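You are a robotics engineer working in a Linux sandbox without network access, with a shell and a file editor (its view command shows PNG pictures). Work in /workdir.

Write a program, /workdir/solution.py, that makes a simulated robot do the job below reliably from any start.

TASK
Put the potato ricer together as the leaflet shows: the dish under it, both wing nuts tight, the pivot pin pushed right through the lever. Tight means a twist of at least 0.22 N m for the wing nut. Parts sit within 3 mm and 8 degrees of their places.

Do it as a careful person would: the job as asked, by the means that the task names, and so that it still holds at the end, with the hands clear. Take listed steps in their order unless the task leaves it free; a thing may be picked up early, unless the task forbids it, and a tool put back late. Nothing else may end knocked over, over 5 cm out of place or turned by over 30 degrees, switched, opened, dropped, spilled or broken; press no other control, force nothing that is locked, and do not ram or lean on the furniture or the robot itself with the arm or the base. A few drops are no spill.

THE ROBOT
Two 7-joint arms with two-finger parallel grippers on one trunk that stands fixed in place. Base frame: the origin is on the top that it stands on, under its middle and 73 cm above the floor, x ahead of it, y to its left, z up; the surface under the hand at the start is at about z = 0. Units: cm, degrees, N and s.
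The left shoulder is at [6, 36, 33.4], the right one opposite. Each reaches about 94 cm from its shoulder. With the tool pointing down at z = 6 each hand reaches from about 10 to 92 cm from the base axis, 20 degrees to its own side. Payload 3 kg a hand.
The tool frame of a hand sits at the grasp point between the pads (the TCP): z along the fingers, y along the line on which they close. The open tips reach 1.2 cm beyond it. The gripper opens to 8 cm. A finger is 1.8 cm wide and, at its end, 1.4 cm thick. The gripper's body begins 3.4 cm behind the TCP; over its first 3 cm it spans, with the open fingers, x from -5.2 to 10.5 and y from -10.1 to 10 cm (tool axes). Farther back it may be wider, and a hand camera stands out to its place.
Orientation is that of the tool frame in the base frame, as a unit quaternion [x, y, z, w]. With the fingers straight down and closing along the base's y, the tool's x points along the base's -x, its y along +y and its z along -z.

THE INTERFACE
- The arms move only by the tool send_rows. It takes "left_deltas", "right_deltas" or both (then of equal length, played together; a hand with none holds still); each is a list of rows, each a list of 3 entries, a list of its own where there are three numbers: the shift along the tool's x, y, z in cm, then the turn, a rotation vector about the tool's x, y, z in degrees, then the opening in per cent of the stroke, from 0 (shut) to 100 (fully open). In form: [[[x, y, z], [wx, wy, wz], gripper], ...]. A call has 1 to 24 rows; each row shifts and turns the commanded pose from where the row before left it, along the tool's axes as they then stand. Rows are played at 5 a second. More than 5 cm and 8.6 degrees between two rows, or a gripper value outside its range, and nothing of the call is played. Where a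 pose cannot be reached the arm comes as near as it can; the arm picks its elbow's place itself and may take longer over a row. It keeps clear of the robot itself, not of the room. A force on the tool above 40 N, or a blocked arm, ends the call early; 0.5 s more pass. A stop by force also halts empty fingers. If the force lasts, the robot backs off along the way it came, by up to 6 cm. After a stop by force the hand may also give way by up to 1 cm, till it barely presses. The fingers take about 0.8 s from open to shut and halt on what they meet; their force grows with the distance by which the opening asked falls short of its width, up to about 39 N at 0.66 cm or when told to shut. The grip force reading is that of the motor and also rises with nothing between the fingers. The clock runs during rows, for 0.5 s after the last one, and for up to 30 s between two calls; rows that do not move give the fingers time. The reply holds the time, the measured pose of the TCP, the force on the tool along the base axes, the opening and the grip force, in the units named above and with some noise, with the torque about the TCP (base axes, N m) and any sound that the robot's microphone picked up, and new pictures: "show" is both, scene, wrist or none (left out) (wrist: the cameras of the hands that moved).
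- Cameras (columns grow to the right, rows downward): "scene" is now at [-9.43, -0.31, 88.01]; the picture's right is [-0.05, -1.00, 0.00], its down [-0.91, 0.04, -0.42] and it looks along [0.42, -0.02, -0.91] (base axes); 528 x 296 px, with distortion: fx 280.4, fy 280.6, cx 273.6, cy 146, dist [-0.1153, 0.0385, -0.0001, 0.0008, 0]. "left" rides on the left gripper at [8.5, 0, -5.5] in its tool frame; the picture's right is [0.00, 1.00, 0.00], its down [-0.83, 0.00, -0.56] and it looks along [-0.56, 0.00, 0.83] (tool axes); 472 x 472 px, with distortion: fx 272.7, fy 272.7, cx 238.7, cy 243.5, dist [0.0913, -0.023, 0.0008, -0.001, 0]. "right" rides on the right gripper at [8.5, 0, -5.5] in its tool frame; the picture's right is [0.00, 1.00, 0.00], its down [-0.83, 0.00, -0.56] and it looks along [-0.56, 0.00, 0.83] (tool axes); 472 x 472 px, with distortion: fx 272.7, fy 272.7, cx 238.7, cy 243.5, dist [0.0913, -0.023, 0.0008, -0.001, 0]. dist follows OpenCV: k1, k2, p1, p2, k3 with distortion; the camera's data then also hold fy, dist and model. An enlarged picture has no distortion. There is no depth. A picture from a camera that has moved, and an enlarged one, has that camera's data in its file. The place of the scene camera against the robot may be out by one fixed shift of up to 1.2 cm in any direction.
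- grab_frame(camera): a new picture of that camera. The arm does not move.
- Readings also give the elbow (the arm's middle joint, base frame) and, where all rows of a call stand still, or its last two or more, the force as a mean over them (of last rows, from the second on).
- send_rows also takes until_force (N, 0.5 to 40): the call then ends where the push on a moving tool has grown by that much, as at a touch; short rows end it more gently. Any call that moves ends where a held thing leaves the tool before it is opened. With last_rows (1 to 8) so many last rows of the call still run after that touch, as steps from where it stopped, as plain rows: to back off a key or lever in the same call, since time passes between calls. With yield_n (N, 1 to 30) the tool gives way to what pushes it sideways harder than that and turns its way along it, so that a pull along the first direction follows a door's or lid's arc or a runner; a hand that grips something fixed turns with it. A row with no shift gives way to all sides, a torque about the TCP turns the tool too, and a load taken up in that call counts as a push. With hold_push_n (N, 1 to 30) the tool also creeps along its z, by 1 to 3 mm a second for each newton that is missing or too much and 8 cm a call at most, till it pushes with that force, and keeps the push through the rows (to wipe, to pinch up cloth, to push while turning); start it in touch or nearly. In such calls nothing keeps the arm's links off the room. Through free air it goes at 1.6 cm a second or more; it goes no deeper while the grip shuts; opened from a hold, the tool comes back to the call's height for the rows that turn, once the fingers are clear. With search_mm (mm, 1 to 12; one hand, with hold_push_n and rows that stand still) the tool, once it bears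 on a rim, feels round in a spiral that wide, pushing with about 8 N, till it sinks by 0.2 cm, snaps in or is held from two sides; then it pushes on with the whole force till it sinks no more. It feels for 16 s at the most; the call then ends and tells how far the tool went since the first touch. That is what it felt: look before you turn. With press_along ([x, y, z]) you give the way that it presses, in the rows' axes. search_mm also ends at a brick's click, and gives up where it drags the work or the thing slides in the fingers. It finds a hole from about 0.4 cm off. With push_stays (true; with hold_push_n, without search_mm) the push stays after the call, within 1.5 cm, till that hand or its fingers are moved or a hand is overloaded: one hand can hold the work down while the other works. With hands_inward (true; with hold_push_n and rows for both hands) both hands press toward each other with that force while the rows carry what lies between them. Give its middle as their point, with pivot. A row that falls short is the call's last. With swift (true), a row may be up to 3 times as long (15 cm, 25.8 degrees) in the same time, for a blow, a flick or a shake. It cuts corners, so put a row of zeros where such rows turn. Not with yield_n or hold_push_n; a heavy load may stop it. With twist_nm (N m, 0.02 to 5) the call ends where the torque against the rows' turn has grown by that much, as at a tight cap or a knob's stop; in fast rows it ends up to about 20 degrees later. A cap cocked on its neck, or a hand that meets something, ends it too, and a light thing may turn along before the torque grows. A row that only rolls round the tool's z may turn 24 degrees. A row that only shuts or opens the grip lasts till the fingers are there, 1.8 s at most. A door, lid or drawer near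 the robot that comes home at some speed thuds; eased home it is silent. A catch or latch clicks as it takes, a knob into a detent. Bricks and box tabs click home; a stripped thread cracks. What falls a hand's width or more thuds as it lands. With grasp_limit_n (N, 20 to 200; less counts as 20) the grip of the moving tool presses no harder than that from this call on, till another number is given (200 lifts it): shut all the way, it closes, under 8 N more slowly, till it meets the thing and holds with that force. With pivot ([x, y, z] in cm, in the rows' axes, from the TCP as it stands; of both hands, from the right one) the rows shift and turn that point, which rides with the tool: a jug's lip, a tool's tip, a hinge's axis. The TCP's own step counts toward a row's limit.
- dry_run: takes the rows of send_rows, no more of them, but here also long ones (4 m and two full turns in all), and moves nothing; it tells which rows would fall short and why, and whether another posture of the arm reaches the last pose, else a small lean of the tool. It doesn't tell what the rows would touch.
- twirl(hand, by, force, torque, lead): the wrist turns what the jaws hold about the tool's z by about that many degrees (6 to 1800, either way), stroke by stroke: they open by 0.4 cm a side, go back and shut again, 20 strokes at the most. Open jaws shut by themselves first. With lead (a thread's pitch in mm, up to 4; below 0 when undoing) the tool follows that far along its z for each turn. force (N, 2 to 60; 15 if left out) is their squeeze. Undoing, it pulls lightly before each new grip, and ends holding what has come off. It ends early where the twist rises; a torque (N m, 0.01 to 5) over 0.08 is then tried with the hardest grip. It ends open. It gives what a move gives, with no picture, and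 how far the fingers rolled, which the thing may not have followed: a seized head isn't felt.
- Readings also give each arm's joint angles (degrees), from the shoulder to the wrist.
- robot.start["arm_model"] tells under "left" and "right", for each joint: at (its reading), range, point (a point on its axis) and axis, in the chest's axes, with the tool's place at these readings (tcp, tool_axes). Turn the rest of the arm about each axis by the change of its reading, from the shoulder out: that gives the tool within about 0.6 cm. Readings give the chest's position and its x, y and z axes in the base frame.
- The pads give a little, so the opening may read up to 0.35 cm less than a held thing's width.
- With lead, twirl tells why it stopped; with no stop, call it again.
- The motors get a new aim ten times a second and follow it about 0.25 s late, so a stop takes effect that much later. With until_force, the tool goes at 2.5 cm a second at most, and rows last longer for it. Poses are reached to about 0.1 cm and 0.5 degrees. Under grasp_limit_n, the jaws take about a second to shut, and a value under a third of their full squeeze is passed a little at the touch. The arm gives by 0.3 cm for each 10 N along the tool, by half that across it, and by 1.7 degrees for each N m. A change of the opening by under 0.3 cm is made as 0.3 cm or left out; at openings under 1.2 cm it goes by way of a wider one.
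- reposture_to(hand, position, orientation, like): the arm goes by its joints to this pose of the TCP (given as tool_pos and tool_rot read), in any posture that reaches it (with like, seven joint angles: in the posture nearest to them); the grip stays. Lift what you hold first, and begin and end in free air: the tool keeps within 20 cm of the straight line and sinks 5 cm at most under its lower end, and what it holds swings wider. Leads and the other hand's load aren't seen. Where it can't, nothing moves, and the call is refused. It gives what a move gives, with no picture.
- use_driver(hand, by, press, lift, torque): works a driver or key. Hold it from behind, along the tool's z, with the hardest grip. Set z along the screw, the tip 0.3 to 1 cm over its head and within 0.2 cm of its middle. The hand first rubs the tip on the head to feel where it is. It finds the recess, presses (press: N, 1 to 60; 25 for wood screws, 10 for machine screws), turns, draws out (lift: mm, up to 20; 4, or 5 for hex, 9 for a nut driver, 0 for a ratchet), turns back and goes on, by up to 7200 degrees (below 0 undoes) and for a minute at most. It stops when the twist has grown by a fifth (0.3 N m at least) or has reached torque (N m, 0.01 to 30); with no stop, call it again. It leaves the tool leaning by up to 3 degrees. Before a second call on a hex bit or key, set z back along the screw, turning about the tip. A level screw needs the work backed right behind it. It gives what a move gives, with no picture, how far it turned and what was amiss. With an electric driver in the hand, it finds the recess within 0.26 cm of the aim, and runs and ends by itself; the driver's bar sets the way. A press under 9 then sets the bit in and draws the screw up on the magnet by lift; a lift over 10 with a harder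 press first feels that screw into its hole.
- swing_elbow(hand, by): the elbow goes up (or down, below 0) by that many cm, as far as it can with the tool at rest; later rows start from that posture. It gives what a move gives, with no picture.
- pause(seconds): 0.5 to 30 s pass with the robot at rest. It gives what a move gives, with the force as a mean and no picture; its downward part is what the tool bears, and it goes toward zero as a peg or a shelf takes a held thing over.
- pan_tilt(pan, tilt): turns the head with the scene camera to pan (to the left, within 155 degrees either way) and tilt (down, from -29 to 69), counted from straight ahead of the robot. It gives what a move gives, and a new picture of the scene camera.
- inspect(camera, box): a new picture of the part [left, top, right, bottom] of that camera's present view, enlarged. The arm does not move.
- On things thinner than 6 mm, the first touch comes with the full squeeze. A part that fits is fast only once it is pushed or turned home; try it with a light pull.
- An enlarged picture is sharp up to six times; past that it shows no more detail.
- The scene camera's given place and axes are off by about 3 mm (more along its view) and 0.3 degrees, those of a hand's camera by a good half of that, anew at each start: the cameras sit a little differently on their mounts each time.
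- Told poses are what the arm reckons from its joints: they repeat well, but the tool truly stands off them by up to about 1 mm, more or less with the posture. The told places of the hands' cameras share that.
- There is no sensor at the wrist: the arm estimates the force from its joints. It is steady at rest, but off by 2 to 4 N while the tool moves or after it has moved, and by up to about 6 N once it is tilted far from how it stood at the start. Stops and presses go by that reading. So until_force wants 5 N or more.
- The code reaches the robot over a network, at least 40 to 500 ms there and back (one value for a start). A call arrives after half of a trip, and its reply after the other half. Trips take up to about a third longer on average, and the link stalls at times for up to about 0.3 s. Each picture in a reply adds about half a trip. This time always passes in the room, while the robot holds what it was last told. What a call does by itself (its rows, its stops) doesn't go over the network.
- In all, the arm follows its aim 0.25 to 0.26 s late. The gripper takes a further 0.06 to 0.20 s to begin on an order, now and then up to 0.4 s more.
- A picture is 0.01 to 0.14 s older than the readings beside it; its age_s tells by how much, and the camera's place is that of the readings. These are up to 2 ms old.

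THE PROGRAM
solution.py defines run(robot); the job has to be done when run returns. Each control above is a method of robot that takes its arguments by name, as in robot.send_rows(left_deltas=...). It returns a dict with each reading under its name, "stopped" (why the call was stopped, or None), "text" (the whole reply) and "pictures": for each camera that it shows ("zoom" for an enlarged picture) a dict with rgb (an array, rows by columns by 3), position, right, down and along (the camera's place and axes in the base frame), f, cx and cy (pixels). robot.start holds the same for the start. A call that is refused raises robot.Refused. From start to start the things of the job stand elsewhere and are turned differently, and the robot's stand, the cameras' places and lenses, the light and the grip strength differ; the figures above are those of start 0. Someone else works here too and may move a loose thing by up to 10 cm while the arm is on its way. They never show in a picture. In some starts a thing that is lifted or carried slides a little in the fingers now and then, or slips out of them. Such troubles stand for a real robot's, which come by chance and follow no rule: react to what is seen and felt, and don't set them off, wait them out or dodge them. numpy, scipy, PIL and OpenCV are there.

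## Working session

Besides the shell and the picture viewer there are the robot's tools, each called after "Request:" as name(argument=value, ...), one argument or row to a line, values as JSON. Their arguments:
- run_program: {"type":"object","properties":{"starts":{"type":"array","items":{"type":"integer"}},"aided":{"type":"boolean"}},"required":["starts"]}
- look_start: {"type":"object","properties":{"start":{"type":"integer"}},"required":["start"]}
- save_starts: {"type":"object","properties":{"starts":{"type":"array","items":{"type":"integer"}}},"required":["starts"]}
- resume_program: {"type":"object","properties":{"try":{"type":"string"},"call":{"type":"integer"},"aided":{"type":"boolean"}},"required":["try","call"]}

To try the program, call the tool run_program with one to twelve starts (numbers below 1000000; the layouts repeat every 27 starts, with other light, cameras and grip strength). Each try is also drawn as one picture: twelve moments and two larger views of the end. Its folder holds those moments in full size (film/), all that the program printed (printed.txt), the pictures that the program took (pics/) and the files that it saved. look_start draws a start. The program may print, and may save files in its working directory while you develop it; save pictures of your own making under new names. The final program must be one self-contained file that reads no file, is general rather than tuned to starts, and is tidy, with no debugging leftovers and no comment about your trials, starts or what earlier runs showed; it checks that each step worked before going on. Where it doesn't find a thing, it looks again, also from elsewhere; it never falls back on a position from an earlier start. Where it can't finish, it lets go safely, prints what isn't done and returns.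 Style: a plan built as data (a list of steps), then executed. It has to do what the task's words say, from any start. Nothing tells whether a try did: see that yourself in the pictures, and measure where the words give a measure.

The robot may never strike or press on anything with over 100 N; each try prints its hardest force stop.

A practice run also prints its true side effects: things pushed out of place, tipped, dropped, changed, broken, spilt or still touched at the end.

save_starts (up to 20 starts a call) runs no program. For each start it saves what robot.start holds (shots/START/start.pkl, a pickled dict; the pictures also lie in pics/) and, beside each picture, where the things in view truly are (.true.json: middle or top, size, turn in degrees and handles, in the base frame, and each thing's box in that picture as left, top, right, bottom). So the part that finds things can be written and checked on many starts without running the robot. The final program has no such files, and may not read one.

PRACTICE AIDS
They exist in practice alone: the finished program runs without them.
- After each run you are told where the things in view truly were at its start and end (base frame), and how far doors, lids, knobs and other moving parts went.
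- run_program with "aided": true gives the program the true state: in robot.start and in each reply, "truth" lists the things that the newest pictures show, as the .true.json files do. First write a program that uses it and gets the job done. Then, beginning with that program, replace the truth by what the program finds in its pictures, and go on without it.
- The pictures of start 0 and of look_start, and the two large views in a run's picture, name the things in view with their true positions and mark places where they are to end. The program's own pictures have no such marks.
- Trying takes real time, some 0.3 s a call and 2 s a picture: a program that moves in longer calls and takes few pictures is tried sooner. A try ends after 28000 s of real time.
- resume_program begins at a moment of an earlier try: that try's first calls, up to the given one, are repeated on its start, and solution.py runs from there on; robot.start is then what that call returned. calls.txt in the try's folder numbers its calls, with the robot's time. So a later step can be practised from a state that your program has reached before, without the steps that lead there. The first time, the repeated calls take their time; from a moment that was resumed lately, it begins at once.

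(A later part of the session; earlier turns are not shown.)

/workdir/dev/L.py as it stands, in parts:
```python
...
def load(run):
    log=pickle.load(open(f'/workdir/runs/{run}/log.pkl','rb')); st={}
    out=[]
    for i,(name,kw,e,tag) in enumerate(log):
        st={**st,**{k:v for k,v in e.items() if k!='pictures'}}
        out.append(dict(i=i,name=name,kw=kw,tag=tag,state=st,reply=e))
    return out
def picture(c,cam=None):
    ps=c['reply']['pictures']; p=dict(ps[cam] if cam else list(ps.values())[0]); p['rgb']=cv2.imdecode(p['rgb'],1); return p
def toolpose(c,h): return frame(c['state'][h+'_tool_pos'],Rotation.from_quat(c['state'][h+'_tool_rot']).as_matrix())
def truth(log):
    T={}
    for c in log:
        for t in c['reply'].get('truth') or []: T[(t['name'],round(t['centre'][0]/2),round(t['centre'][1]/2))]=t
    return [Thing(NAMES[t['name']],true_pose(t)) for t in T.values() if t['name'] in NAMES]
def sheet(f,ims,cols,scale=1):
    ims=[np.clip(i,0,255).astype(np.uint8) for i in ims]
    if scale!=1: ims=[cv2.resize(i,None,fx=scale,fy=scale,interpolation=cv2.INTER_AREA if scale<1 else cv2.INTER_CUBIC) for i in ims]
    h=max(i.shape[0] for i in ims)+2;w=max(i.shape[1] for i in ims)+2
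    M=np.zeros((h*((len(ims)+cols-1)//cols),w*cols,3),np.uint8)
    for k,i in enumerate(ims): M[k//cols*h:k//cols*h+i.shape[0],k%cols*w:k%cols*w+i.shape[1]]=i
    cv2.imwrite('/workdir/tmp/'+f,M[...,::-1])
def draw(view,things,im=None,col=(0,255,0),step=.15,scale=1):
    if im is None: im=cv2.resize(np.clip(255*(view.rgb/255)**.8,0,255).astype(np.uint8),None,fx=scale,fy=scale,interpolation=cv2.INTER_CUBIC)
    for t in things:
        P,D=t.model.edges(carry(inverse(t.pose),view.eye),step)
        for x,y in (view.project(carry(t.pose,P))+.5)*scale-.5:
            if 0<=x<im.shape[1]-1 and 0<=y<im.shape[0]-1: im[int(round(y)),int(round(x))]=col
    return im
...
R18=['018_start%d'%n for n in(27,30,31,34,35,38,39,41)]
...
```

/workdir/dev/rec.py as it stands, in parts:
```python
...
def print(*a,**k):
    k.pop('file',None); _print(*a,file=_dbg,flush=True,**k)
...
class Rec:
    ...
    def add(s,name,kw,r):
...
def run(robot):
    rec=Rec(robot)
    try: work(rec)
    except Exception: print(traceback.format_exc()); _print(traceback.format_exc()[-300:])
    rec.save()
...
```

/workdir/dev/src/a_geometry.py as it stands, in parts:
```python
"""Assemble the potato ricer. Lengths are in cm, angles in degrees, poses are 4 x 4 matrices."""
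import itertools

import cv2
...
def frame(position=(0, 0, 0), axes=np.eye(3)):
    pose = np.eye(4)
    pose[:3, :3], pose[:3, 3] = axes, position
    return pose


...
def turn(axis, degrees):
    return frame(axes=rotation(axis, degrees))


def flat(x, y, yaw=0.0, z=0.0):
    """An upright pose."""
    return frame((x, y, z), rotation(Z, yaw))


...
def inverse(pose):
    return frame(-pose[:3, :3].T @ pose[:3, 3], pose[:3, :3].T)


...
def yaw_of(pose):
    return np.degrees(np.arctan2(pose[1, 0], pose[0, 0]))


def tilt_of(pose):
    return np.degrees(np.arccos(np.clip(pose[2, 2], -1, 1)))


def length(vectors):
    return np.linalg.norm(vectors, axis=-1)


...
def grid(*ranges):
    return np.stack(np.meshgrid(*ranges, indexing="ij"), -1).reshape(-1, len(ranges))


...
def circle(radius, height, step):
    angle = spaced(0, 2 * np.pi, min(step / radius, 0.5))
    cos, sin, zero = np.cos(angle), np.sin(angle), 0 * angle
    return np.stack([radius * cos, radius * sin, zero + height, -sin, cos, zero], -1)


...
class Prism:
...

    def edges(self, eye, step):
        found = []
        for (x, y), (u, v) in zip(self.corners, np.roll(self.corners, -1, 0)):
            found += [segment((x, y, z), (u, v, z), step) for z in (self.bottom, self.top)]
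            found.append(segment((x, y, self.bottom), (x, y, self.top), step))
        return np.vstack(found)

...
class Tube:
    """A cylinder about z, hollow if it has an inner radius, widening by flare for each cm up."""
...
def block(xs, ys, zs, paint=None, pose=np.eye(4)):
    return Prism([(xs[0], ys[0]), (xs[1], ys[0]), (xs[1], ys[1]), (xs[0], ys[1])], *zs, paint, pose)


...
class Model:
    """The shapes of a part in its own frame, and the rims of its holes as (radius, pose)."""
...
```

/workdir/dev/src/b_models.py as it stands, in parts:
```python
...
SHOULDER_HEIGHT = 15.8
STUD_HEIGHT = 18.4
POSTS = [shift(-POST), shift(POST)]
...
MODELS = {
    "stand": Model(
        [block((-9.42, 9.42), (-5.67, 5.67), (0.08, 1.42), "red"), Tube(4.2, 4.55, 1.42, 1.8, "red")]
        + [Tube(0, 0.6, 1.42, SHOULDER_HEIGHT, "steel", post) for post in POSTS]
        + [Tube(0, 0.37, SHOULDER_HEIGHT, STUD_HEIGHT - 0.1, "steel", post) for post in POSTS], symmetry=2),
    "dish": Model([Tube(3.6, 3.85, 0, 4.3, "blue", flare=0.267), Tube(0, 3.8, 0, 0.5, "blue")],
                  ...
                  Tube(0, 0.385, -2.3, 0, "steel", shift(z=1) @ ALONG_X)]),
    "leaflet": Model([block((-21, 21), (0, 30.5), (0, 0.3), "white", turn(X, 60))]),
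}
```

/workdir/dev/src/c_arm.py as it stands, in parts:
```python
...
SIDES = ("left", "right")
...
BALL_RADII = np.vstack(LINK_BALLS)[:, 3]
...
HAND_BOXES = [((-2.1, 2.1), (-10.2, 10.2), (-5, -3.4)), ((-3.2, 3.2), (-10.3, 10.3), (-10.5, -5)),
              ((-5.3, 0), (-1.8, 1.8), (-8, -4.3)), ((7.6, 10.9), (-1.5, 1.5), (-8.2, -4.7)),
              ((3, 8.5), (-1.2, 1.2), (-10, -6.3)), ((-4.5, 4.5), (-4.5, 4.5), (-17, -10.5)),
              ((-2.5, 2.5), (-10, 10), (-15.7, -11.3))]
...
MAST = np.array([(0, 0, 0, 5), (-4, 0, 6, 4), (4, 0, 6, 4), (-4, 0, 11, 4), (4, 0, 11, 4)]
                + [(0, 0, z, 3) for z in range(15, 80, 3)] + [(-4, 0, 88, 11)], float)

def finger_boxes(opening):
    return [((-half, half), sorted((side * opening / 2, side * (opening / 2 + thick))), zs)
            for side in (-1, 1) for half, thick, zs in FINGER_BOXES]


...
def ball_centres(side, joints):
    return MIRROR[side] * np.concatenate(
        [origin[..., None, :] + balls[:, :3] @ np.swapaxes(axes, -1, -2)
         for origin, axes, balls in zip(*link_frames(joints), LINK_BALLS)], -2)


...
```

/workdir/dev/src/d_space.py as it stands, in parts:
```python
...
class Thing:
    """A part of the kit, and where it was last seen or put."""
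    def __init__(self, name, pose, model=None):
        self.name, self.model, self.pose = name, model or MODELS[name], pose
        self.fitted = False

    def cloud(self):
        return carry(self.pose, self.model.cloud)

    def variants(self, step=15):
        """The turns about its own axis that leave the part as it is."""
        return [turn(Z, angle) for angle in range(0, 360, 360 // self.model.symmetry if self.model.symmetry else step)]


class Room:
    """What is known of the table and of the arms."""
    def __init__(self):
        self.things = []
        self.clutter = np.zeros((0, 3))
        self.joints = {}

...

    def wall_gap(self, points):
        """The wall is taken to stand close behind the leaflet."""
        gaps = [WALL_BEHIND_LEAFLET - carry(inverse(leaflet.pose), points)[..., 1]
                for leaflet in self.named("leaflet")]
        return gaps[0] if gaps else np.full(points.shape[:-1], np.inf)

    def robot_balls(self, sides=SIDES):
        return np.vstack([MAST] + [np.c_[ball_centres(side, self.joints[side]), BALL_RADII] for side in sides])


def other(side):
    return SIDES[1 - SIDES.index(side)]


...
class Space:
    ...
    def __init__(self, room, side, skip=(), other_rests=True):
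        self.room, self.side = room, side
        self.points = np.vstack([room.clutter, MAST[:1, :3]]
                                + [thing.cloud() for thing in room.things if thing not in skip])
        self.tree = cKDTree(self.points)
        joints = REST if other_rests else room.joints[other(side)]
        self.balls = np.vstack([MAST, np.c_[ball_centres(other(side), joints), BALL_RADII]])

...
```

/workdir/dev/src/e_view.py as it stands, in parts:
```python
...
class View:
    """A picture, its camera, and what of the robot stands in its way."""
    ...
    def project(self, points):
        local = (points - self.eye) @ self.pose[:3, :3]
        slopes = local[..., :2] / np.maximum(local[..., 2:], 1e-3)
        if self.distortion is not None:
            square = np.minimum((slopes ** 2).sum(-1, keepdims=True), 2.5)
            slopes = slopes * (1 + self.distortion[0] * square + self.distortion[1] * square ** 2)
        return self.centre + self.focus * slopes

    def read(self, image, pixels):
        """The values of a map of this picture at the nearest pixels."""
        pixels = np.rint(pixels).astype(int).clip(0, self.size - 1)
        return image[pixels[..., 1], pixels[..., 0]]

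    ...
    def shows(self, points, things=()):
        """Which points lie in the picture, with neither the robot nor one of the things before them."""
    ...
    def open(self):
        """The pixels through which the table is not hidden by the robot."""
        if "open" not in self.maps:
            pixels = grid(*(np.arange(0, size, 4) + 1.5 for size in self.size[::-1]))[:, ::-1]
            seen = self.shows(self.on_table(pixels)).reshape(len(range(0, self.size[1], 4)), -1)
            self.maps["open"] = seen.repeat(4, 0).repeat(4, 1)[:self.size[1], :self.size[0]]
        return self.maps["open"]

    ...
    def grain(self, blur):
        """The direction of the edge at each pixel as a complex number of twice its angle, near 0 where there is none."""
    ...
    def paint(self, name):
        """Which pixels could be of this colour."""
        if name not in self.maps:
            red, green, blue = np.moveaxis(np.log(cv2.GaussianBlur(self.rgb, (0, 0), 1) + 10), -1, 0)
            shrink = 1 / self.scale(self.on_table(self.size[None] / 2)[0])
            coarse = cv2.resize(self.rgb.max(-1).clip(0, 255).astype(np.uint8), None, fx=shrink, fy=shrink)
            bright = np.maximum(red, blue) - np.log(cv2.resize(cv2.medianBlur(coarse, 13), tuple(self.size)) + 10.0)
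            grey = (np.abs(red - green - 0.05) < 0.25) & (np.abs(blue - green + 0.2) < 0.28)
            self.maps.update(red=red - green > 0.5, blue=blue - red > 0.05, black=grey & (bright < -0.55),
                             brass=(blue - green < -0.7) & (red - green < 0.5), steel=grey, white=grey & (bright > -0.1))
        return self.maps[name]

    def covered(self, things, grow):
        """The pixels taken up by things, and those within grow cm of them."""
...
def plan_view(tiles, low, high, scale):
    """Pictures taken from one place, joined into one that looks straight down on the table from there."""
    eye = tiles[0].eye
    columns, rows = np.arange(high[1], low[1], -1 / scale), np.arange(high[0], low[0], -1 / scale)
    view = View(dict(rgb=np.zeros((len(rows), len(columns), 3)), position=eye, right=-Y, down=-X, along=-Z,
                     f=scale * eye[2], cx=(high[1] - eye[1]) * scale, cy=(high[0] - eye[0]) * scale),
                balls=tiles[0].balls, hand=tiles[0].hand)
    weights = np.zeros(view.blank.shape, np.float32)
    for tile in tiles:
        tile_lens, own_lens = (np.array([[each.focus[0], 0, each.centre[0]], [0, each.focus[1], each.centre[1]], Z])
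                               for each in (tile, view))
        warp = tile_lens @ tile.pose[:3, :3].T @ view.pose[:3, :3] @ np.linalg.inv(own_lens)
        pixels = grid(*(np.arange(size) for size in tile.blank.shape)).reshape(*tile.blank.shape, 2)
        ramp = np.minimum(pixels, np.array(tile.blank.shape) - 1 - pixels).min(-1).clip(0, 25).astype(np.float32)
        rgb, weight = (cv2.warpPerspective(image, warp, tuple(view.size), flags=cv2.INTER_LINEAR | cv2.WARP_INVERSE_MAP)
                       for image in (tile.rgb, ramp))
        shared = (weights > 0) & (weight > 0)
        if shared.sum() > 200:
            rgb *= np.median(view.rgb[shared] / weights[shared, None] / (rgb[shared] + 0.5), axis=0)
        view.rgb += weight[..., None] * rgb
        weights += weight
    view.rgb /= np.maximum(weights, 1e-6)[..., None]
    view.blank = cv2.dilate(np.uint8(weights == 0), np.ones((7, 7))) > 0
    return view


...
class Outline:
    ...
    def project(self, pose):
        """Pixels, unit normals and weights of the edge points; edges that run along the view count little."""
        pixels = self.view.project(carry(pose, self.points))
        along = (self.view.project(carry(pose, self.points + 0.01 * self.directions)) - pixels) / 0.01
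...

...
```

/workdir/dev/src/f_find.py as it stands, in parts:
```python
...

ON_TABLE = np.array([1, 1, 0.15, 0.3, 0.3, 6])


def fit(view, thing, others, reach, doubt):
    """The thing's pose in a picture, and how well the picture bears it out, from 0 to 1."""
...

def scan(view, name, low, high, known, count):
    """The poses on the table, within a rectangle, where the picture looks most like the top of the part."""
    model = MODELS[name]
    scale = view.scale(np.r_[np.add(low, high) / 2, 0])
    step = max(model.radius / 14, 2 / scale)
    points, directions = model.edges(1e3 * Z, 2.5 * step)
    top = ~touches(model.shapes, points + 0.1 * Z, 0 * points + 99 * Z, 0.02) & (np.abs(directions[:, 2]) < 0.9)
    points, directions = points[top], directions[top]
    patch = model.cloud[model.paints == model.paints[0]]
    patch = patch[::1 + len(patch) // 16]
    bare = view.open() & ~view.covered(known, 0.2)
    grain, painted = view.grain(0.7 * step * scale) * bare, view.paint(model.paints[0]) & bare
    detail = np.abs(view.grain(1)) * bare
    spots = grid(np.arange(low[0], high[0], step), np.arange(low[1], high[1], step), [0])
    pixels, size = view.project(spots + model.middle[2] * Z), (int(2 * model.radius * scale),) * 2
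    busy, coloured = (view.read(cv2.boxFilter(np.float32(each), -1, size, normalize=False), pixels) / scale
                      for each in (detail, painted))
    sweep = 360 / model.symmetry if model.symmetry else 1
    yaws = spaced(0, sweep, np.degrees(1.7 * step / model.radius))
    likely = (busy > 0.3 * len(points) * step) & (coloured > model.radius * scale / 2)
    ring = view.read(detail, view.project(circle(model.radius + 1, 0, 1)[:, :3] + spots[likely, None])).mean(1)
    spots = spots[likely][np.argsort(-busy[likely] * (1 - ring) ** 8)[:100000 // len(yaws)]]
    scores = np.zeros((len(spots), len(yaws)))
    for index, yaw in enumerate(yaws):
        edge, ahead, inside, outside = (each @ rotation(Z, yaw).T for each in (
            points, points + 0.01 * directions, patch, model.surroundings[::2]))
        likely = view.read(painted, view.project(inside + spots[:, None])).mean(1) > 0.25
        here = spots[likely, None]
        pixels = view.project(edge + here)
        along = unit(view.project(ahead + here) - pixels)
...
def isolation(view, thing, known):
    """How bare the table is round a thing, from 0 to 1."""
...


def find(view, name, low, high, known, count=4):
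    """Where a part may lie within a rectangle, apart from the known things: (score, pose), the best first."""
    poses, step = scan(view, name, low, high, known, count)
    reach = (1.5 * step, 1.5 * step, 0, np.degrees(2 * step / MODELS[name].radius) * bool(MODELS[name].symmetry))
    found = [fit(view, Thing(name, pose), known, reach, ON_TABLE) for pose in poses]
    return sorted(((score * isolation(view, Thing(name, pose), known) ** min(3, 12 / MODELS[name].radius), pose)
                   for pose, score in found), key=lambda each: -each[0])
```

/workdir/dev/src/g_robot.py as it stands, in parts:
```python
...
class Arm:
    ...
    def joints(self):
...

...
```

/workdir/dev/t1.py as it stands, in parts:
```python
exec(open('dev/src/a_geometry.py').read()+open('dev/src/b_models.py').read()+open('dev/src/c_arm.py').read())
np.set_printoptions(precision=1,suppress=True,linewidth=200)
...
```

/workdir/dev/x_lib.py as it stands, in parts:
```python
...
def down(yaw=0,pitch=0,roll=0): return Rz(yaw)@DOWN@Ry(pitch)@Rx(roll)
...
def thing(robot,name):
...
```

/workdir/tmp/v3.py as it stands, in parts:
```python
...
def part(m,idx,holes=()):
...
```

```bash
cd /workdir; python3 - <<'E'
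s=open('dev/src/a_geometry.py').read()
s=s.replace('import itertools\n','import copy\nimport functools\nimport itertools\nfrom collections import namedtuple\n')
s=s.replace('''    def edges(self, eye, step):
        """Points and directions of the edges''','''    def moved(self, pose, symmetry=1):
        """The same part, described in another frame."""
        shapes = [copy.copy(shape) for shape in self.shapes]
        for shape in shapes:
            shape.pose = pose @ shape.pose
        return Model(shapes, [(radius, pose @ rim) for radius, rim in self.holes], symmetry)

    def edges(self, eye, step):
        """Points and directions of the edges''')
s=s.replace('''def tilt_of(pose):''','''def level(pose):
    """The upright pose on the table that lies under a pose."""
    return flat(pose[0, 3], pose[1, 3], yaw_of(pose))


def tilt_of(pose):''')
open('dev/src/a_geometry.py','w').write(s.rstrip()+'\n')

s=open('dev/src/b_models.py').read()
s+='''
POST_TOP = [Tube(0, 0.6, 10, SHOULDER_HEIGHT, "steel"), Tube(0, 0.37, SHOULDER_HEIGHT, STUD_HEIGHT - 0.1, "steel")]
MODELS["post"] = Model(POST_TOP, symmetry=0)
MODELS["posts"] = Model([shape for post in POSTS for shape in MODELS["post"].moved(post).shapes], symmetry=2)

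# Where the fingers close on each part: the point, the turn of the closing line from y about z and its lean about x,
# the width that they meet, and their opening before.
GRIPS = {
    "dish": [((0, 4.72, 3.7), 0, -14, 0.45, 2.5)],
    "spacer": [((0, 0, 5.1), 0, 0, 2.32, 4.4)],
    "cradle": [((0, 4.1, 1.35), 0, 0, 1.2, 3.2)],
    "sieve": [((0, 3.85, 2.1), 0, 0, 0.33, 2.0)],
    "barrel": [((0, 3.5, 5.4), 0, 0, 0.35, 2.0)],
    "plunger": [((0, 0, 10), 0, 0, 1.15, 3.4)],
    "bridge": [((0, -2.8, 1.35), 90, 0, 2.32, 4.2)] + [((x, 0, 1.35), 0, 0, 2.58, 4.4) for x in (-4.3, 4.3)],
    "nut": [((0, 0, 1.35), 0, 0, 1.8, 4.4)],
    "lever": [((0, 1.2, 1.5), 90, 0, 0.78, 3.0)],
    "pin": [((1.3, 0, 1.35), 0, 0, 2.0, 4.0)],
}
'''
open('dev/src/b_models.py','w').write(s)

s=open('dev/src/d_space.py').read()
s=s.replace('''        self.fitted = False
''','''        self.fitted = self.lost = False
''')
s=s.replace('''    def variants(self, step=15):
        """The turns about its own axis that leave the part as it is."""
        return [turn(Z, angle) for angle in range(0, 360, 360 // self.model.symmetry if self.model.symmetry else step)]
''','''    def alike(self, pose):
        """The poses in which the part is placed just as it is in this one."""
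        return [pose @ turn(Z, yaw) for yaw in range(0, 360, 360 // (self.model.symmetry or 18))]

    def nearest(self, pose, to):
        """Of the poses that are like this one, the one nearest to another."""
        yaw = yaw_of(inverse(pose) @ to)
        period = 360 / (self.model.symmetry or 3600)
        return pose @ turn(Z, period * round(yaw / period))
''')
s=s.replace('''        self.clutter = np.zeros((0, 3))
''','''        self.clutter = self.unusable = np.zeros((0, 3))
''')
s=s.replace('''    def wall_gap(self''','''    def loose(self):
        return [thing for thing in self.things if thing.name in GRIPS and not thing.fitted]

    def present(self, *but):
        return [thing for thing in self.things if not thing.lost and thing not in but]

    def wall_gap(self''')
s=s.replace("[thing.cloud() for thing in room.things if thing not in skip]","[thing.cloud() for thing in room.present(*skip)]")
a=s.index('    def robot_balls'); b=s.index('def other(')
s=s[:a]+'''    def screens(self, eye):
        """Balls that cover what of the robot may hide something from a camera."""
        balls = np.vstack([MAST[:14]] + [np.c_[ball_centres(side, self.joints[side]), BALL_RADII] for side in SIDES])
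        return balls[length(balls[:, :3] - eye) > balls[:, 3] + 12]


'''+s[b:]
open('dev/src/d_space.py','w').write(s)

s=open('dev/src/e_view.py').read()
s=s.replace('''    view.rgb /= np.maximum''','''    view.low, view.high = np.array(low), np.array(high)
    view.rgb /= np.maximum''')
open('dev/src/e_view.py','w').write(s.rstrip()+'\n')

s=open('dev/src/f_find.py').read()
s=s.replace('''def scan(view, name, low, high, known, count):
    """The poses on the table, within a rectangle, where the picture looks most like the top of the part."""
    model = MODELS[name]
    scale = view.scale(np.r_[np.add(low, high) / 2, 0])
''','''def scan(view, model, known, count):
    """The poses on the table where a plan view looks most like the top of a part."""
    scale = view.scale(np.zeros(3))
''')
s=s.replace("np.arange(low[0], high[0], step), np.arange(low[1], high[1], step), [0])","*(np.arange(low, high, step) for low, high in zip(view.low, view.high)), [0])")
s=s.replace("(1 - ring) ** 8)","(1 - ring) ** (16 / model.radius))")
a=s.index('def find(')
s=s[:a]+'''def overlaps(thing, others):
    gaps = cKDTree(np.vstack([MAST[:1, :3]] + [each.cloud() for each in others])[:, :2]).query(thing.cloud()[:, :2])[0]
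    return (gaps < 0.5).mean() > 0.25


def find(view, name, known, count=5):
    """Where a plan view may show a part on the table, apart from the known things: (score, pose) for each place."""
    model, found = MODELS[name], []
    poses, step = scan(view, model, known, count)
    reach = (1.5 * step, 1.5 * step, 0, np.degrees(2 * step / model.radius) * bool(model.symmetry))
    for pose in poses:
        pose, score = fit(view, Thing(name, pose), known, reach, ON_TABLE)
        if not overlaps(Thing(name, pose), known):
            found.append((score * isolation(view, Thing(name, pose), known) ** min(3, 12 / model.radius), level(pose)))
    return found


def identify(views, name, known):
    """The place that the views bear out best for a part, or None."""
    score, pose = max((each for view in views for each in find(view, name, known)),
                      key=lambda each: each[0], default=(0, None))
    print("identify", name, round(score, 2), None if pose is None else (pose[:2, 3], round(yaw_of(pose))))  # DEBUG
    return pose if score > LEAST_SCORE.get(name, 0.22) else None


def chart(views, things):
    """Points that stand for whatever else is on the table, and the spots where nothing can be put down."""
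    xs, ys = np.arange(-10.0, 76), np.arange(-90.0, 91)
    cells = grid(xs, ys, [0])
    plain, busy, beside = np.zeros((3, len(cells)), bool)
    for view in views:
        marked = (np.abs(view.grain(1)) > 0.6) | ~view.paint("steel") | view.paint("black")
        seen, pixels = view.shows(cells), view.project(cells)
        known = view.covered(things, 1.8)
        marked = view.read(cv2.blur(np.float32(marked & ~known & view.open()), (19, 19)) > 0.12, pixels)
        known = view.read(known, pixels)
        plain |= seen & ~marked & ~known
        busy |= seen & marked & ~known
        beside |= seen & view.read(view.covered([each for each in things if each.name != "leaflet"], 1.8), pixels)
    busy = cv2.morphologyEx(np.uint8(busy & ~plain).reshape(len(xs), -1), cv2.MORPH_OPEN, np.ones((3, 3))).ravel() > 0
    clutter = [cells[busy] + height * Z for height in np.arange(CLUTTER_HEIGHT, 0, -2)]
    return np.vstack(clutter), cells[busy | ~(plain | beside)]
'''
s=s.replace('''ON_TABLE = np.array([1, 1, 0.15, 0.3, 0.3, 6])
''','''ON_TABLE = np.array([1, 1, 0.15, 0.3, 0.3, 6])
LEAST_SCORE = {"leaflet": 0.5, "pin": 0.12, "nut": 0.1}
CLUTTER_HEIGHT = 7.0
''')
open('dev/src/f_find.py','w').write(s)
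E
cat > tmp/v4.py <<'E'
exec(open('/workdir/dev/L.py').read())
from multiprocessing import Pool
cv2.setNumThreads(1)
ORDER='leaflet leaflet stand dish bridge cradle lever pin plunger sieve barrel spacer spacer nut nut'.split()
def views_of(run):
    log=load(run); V=[]
    for tag,side in [('scene',None),('lookout','left'),('lookout','right')]:
        cs=[c for c in log if c['tag']==tag and c['name']=='inspect' and (side is None or c['kw']['camera']==side)]
        if not cs: continue
        room=Room(); room.joints={s:np.array(cs[0]['state'][s+'_joint angles']) for s in SIDES}
        hand=[] if side is None else [block(*(np.array(b)+(-.3,.3)),pose=toolpose(cs[0],side)) for b in finger_boxes(8)+HAND_BOXES[:1]]
        tiles=[View(picture(c),balls=room.screens(View(picture(c)).eye),hand=hand) for c in cs]
        sg=1 if side=='left' else -1
        V.append(plan_view(tiles,*(((-8,-85),(90,85)) if side is None else ((-9,58*sg-30),(41,58*sg+30))),9))
    return V,truth(log)
def job(run):
    V,T=views_of(run); known=[]; out=run[-2:]+' '; t0=time.time()
    for n in ORDER:
        F=sorted((e for v in (V[:1] if n=='leaflet' else V) for e in find(v,n,known)),key=lambda e:-e[0])
        err=lambda P:min([length(t.pose[:2,3]-P[:2,3]) for t in T if t.name==n],default=99)
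        if F and F[0][0]>LEAST_SCORE.get(n,.22): known.append(Thing(n,F[0][1]))
        bad=[e for e in F[1:] if err(e[1])>3.5]
        out+='%s %s%s/%s | '%(n[:3],'%.2f'%F[0][0] if F else '-','' if F and err(F[0][1])<3 else '!!(%.0f,%.0f)'%tuple(F[0][1][:2,3]) if F else '','%.2f'%bad[0][0] if bad else '')
    C,U=chart(V,known); v=V[0]; im=draw(v,known,step=.3)
    for P,col in((U,(0,0,255)),(C[C[:,2]==7]*(1,1,0),(255,0,0))):
        for x,y in v.project(P).astype(int): cv2.circle(im,(int(x),int(y)),2,col,-1)
    return out+'%.0fs'%(time.time()-t0),im
if __name__=='__main__':
    R=Pool(2).map(job,R18)
    for r in R: print(r[0])
    sheet('v4.png',[r[1] for r in R],2,.5)
E
time python3 tmp/v4.py
```

```text
27 lea 0.67/0.33 | lea 0.58!!(11,22)/0.22 | sta 0.57/0.03 | dis 0.50/0.01 | bri 0.59/0.04 | cra -/ | lev 0.20!!(72,-56)/0.18 | pin 0.30/0.04 | plu 0.43/0.13 | sie 0.40/0.25 | bar 0.48/0.18 | spa 0.56/0.06 | spa 0.45/0.06 | nut 0.25/0.21 | nut 0.21!!(-6,-42)/0.17 | 32s
30 lea 0.77/0.47 | lea 0.41!!(43,-11)/0.39 | sta 0.58/0.10 | dis 0.39/0.02 | bri 0.58/0.04 | cra 0.64/0.05 | lev 0.49/0.24 | pin 0.27/ | plu 0.57/0.19 | sie 0.44/0.30 | bar 0.57/0.17 | spa 0.56/0.05 | spa 0.35/0.10 | nut 0.23/0.18 | nut 0.18!!(-6,-42)/0.16 | 41s
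31 lea 0.63/0.59 | lea 0.59!!(52,-55)/0.32 | sta 0.57/0.10 | dis 0.52/0.06 | bri 0.63/0.07 | cra 0.70/0.04 | lev 0.43!!(35,-64)/0.28 | pin 0.30/0.05 | plu 0.45/0.17 | sie 0.39/0.21 | bar 0.39/0.33 | spa 0.61/0.08 | spa 0.59/0.08 | nut 0.31/0.17 | nut 0.30/0.17 | 41s
34 lea 0.80/0.40 | lea 0.40!!(33,-45)/0.36 | sta 0.57/0.10 | dis 0.45/0.04 | bri 0.59/0.13 | cra 0.72/0.03 | lev 0.51/0.17 | pin 0.45/0.11 | plu 0.47/0.12 | sie 0.39/0.21 | bar 0.33/0.26 | spa 0.52/0.07 | spa 0.47/0.07 | nut 0.36/0.17 | nut 0.25/0.17 | 41s
35 lea 0.84/0.57 | lea 0.57!!(53,-57)/0.40 | sta 0.57/0.14 | dis 0.53/0.11 | bri 0.64/0.12 | cra 0.72/0.11 | lev 0.17!!(23,61)/0.17 | pin 0.25/0.08 | plu 0.43/0.16 | sie 0.44/0.25 | bar 0.43/0.16 | spa 0.64/0.18 | spa 0.64/0.18 | nut 0.32/0.18 | nut 0.27/0.18 | 39s
38 lea 0.78/0.27 | lea 0.59!!(51,-57)/0.24 | sta 0.62/0.13 | dis 0.45/0.15 | bri 0.60/0.09 | cra 0.79/0.11 | lev 0.22!!(32,62)/0.18 | pin 0.24/0.04 | plu 0.44/0.13 | sie 0.52/0.23 | bar 0.44/0.32 | spa 0.60/0.10 | spa 0.10!!(21,-2)/0.09 | nut 0.31/0.22 | nut 0.22!!(-6,-43)/0.17 | 36s
39 lea 0.77/0.60 | lea 0.60!!(52,-56)/0.40 | sta 0.56/0.12 | dis 0.51/0.16 | bri 0.59/0.14 | cra 0.74/0.14 | lev 0.15!!(20,58)/0.14 | pin 0.21/0.10 | plu 0.46/0.10 | sie 0.50/0.24 | bar 0.46/0.16 | spa 0.45/0.18 | spa 0.44/0.14 | nut 0.28/0.18 | nut 0.21/0.18 | 37s
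41 lea 0.80/0.29 | lea 0.53!!(53,-57)/0.29 | sta 0.54/0.11 | dis 0.40/0.07 | bri 0.64/0.14 | cra 0.63/0.04 | lev 0.15!!(27,63)/0.10 | pin 0.24/0.07 | plu 0.41/0.16 | sie 0.41/0.20 | bar 0.37/0.11 | spa 0.64/0.13 | spa 0.52/0.13 | nut 0.19/0.17 | nut 0.18/0.17 | 37s
real	2m42.809s
user	4m54.794s
sys	0m18.623s
```

View /workdir/tmp/v4.png

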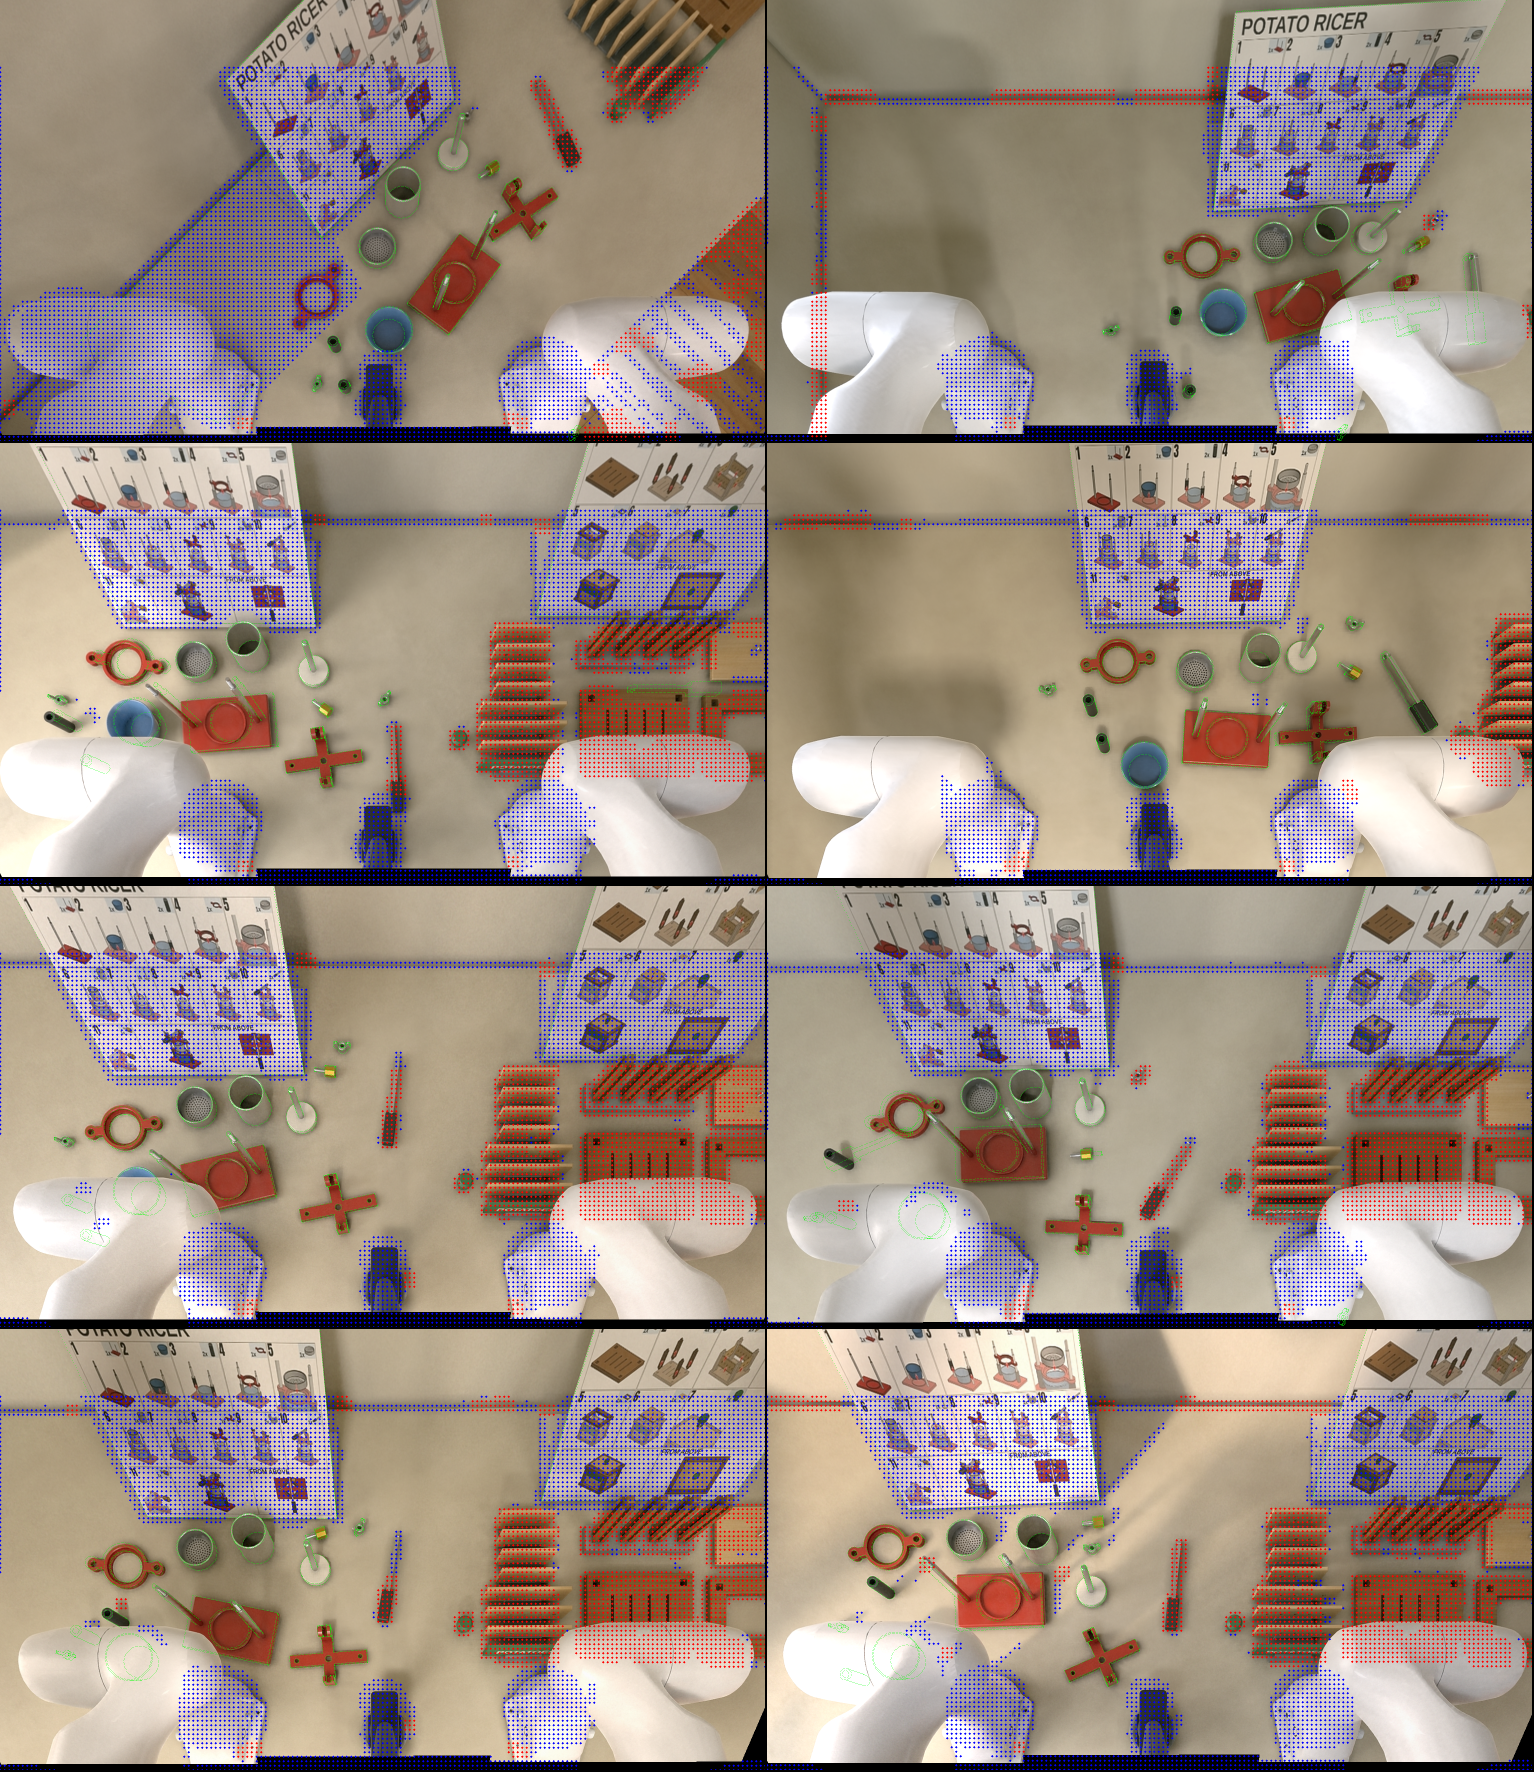

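```bash
cd /workdir; python3 - <<'E'
s=open('dev/src/f_find.py').read()
s=s.replace("(1 - ring) ** (16 / model.radius))[:100000 // len(yaws)]]","(1 - ring) ** 8)[:int(1200 * model.radius ** 2)]]")
open('dev/src/f_find.py','w').write(s)
s=open('dev/src/b_models.py').read()
s=s.replace('(0, 0.3), "white", turn(X, 60))','(0, 0.3), "print", turn(X, 60))')
open('dev/src/b_models.py','w').write(s)
s=open('dev/src/e_view.py').read()
s=s.replace('''            self.maps.update(red=red - green > 0.5, blue=blue - red > 0.05, black=grey & (bright < -0.55),
                             brass=(blue - green < -0.7) & (red - green < 0.5), steel=grey, white=grey & (bright > -0.1))
''','''            busy = cv2.blur(np.abs(self.grain(1)), (int(7 / shrink),) * 2) > 0.12
            self.maps.update(red=red - green > 0.5, blue=blue - red > 0.05, black=grey & (bright < -0.55),
                             brass=(blue - green < -0.7) & (red - green < 0.5), steel=grey,
                             white=grey & (bright > -0.1), print=grey & busy)
''')
open('dev/src/e_view.py','w').write(s)
s=open('dev/src/d_space.py').read()
s=s.replace("balls = np.vstack([MAST[:14]] + [","balls = np.vstack([MAST[:14], ARM_FEET] + [")
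open('dev/src/d_space.py','w').write(s)
s=open('dev/src/c_arm.py').read()
s=s.replace("\n\n\ndef finger_boxes","\nARM_FEET = np.array([(-1, -35, 0, 12), (-1, 35, 0, 12)], float)\n\n\ndef finger_boxes")
open('dev/src/c_arm.py','w').write(s)
s=open('tmp/v4.py').read()
s=s.replace("'%.2f'%bad[0][0] if bad else '')","('%.2f'%bad[0][0]+('@%.0f,%.0f'%tuple(bad[0][1][:2,3]) if n=='nut' else '')) if bad else '')")
open('tmp/v4.py','w').write(s)
E
time python3 tmp/v4.py
```

```text
27 lea 0.67/0.40 | lea 0.41!!(17,16)/0.33 | sta 0.57/0.07 | dis 0.50/0.02 | bri 0.59/0.05 | cra 0.73/0.03 | lev 0.27/0.20 | pin 0.30/0.04 | plu 0.13!!(3,8)/0.11 | sie 0.26!!(48,-4)/0.20 | bar 0.20!!(51,-15)/0.11 | spa 0.56/0.05 | spa 0.46/0.05 | nut 0.25/0.17@73,-56 | nut 0.20/0.17@73,-56 | 24s
30 lea 0.77/0.25 | lea 0.37!!(45,-41)/0.32 | sta 0.58/0.10 | dis 0.39/0.02 | bri 0.58/0.04 | cra 0.64/0.05 | lev 0.49/0.24 | pin 0.27/ | plu 0.57/0.21 | sie 0.30!!(39,-40)/0.29 | bar 0.15!!(12,43)/0.13 | spa 0.56/0.07 | spa 0.35/0.10 | nut 0.23/0.16@8,46 | nut 0.16!!(8,46)/0.14@80,-14 | 29s
31 lea 0.63/0.59 | lea 0.59!!(52,-55)/0.32 | sta 0.57/0.10 | dis 0.52/0.06 | bri 0.63/0.07 | cra 0.70/0.04 | lev 0.43!!(35,-64)/0.28 | pin 0.30/0.05 | plu 0.17!!(28,65)/0.13 | sie 0.28/0.25 | bar 0.33!!(-1,2)/0.26 | spa 0.61/0.08 | spa 0.59/0.07 | nut 0.31/0.17@29,74 | nut 0.30/0.17@29,74 | 35s
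34 lea 0.80/0.31 | lea 0.32!!(33,-45)/0.31 | sta 0.57/0.10 | dis 0.45/0.04 | bri 0.59/0.13 | cra 0.72/0.03 | lev 0.51/0.17 | pin 0.45/0.11 | plu 0.47/0.13 | sie 0.19!!(39,-23)/0.19 | bar 0.36!!(36,-9)/0.26 | spa 0.52/0.07 | spa 0.47/0.07 | nut 0.36/0.16@7,45 | nut 0.25/0.16@7,45 | 32s
35 lea 0.84/0.57 | lea 0.57!!(53,-57)/0.28 | sta 0.57/0.14 | dis 0.53/0.11 | bri 0.64/0.12 | cra 0.72/0.11 | lev 0.64/0.17 | pin 0.25/0.04 | plu 0.43/0.16 | sie 0.44/0.25 | bar 0.43/0.16 | spa 0.64/0.08 | spa 0.64/0.08 | nut 0.32/0.18@34,-83 | nut 0.27/0.18@34,-83 | 32s
38 lea 0.78/0.27 | lea 0.59!!(51,-57)/0.24 | sta 0.62/0.13 | dis 0.45/0.15 | bri 0.60/0.09 | cra 0.79/0.11 | lev 0.36/0.22 | pin 0.24/0.04 | plu 0.45/0.12 | sie 0.52/0.24 | bar 0.44/0.28 | spa 0.60/0.06 | spa 0.60/0.18 | nut 0.31/0.15@34,-82 | nut 0.18/0.15@34,-82 | 31s
39 lea 0.77/0.60 | lea 0.60!!(52,-56)/0.28 | sta 0.56/0.12 | dis 0.51/0.16 | bri 0.59/0.14 | cra 0.74/0.14 | lev 0.55/0.27 | pin 0.21/0.10 | plu 0.46/0.10 | sie 0.50/0.24 | bar 0.46/0.12 | spa 0.45/0.18 | spa 0.44/0.14 | nut 0.28/0.13@8,-46 | nut 0.21/0.13@8,-46 | 32s
41 lea 0.80/0.29 | lea 0.53!!(53,-57)/0.29 | sta 0.54/0.11 | dis 0.40/0.07 | bri 0.64/0.14 | cra 0.63/0.04 | lev 0.53/0.16 | pin 0.24/0.07 | plu 0.41/0.16 | sie 0.41/0.20 | bar 0.11!!(25,-75)/0.10 | spa 0.64/0.06 | spa 0.47/0.06 | nut 0.26!!(37,48)/0.17@34,-82 | nut 0.19/0.17@34,-82 | 31s
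real	2m10.302s
user	4m4.843s
sys	0m9.877s
```

```bash
cd /workdir; python3 - <<'E'
s=open('dev/src/f_find.py').read()
s=s.replace("spots = spots[likely][np.argsort(-busy[likely] * (1 - ring) ** 8)[:int(1200 * model.radius ** 2)]]","spots = spots[likely][ring < 0.04 * (1 + model.radius)]")
s=s.replace("** min(3, 12 / model.radius)","** min(3, 30 / model.radius)")
open('dev/src/f_find.py','w').write(s)
E
time python3 tmp/v4.py | sed 's/lea [^|]*| lea/lea/'
```

```text
27 lea 0.36!!(17,16)/0.30 | sta 0.43/0.06 | dis 0.46/0.01 | bri 0.51/0.04 | cra 0.64/0.03 | lev 0.20/0.11 | pin 0.30/0.03 | plu 0.43/0.13 | sie 0.30/0.26 | bar 0.48/0.18 | spa 0.45/0.07 | spa 0.07!!(53,-41)/0.05 | nut 0.25/0.13@9,-77 | nut 0.13!!(9,-77)/0.10@89,-65 | 75s
30 lea 0.35!!(45,-41)/0.29 | sta 0.47/0.07 | dis 0.33/0.02 | bri 0.48/0.03 | cra 0.50/0.03 | lev 0.37/0.18 | pin 0.27/ | plu 0.57/0.19 | sie 0.30!!(39,-40)/0.29 | bar 0.17!!(11,43)/0.13 | spa 0.56/0.14 | spa 0.14!!(68,-18)/0.10 | nut 0.36!!(76,-18)/0.34@73,-18 | nut 0.35!!(82,-19)/0.33@73,-18 | 77s
31 lea 0.51!!(52,-55)/0.27 | sta 0.46/0.07 | dis 0.47/0.05 | bri 0.54/0.06 | cra 0.65/0.03 | lev 0.31!!(35,-64)/0.22 | pin 0.30/0.07 | plu 0.45/0.17 | sie 0.40/0.21 | bar 0.33!!(-1,2)/0.16 | spa 0.14/0.07 | spa 0.14/0.07 | nut 0.30/0.18@27,70 | nut 0.18!!(27,70)/0.15@29,73 | 72s
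34 lea 0.29!!(63,32)/0.27 | sta 0.43/0.07 | dis 0.40/0.05 | bri 0.48/0.09 | cra 0.63/0.02 | lev 0.38/0.12 | pin 0.45/0.10 | plu 0.47/0.12 | sie 0.19!!(12,-41)/0.18 | bar 0.33/0.30 | spa 0.07/0.07 | spa 0.07/0.07 | nut 0.36/0.16@7,45 | nut 0.16!!(7,45)/0.16@33,-83 | 72s
35 lea 0.49!!(53,-57)/0.23 | sta 0.44/0.11 | dis 0.49/0.06 | bri 0.55/0.09 | cra 0.59/0.08 | lev 0.51/0.15 | pin 0.25/0.03 | plu 0.43/0.16 | sie 0.44/0.25 | bar 0.43/0.16 | spa 0.08!!(72,20)/0.06 | spa 0.08!!(72,20)/0.06 | nut 0.24/0.22@28,46 | nut 0.22!!(28,46)/0.21@9,64 | 91s
38 lea 0.49!!(51,-57)/0.21 | sta 0.55/0.09 | dis 0.40/0.13 | bri 0.52/0.07 | cra 0.72/0.09 | lev 0.29/0.19 | pin 0.24/ | plu 0.45/0.13 | sie 0.52/0.24 | bar 0.44/0.27 | spa 0.17!!(27,65)/0.17 | spa 0.17!!(27,65)/0.17 | nut 0.32/0.18@88,-76 | nut 0.20/0.18@88,-76 | 82s
39 lea 0.51!!(52,-56)/0.23 | sta 0.43/0.09 | dis 0.47/0.10 | bri 0.50/0.11 | cra 0.63/0.09 | lev 0.45/0.21 | pin 0.19/0.08 | plu 0.45/0.12 | sie 0.50/0.24 | bar 0.46/0.11 | spa 0.43/0.07 | spa 0.14!!(19,66)/0.04 | nut 0.25/0.13@8,-46 | nut 0.13!!(8,-46)/0.11@4,-46 | 79s
41 lea 0.43!!(53,-57)/0.24 | sta 0.39/0.09 | dis 0.34/0.05 | bri 0.54/0.11 | cra 0.51/0.04 | lev 0.41/0.14 | pin 0.24/ | plu 0.41/0.16 | sie 0.41/0.20 | bar 0.38/0.11 | spa 0.07!!(56,-46)/0.07 | spa 0.07!!(56,-46)/0.07 | nut 0.26/0.20@34,-80 | nut 0.20!!(34,-80)/0.20@10,65 | 82s
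real	5m25.876s
user	9m17.888s
sys	1m11.401s
```

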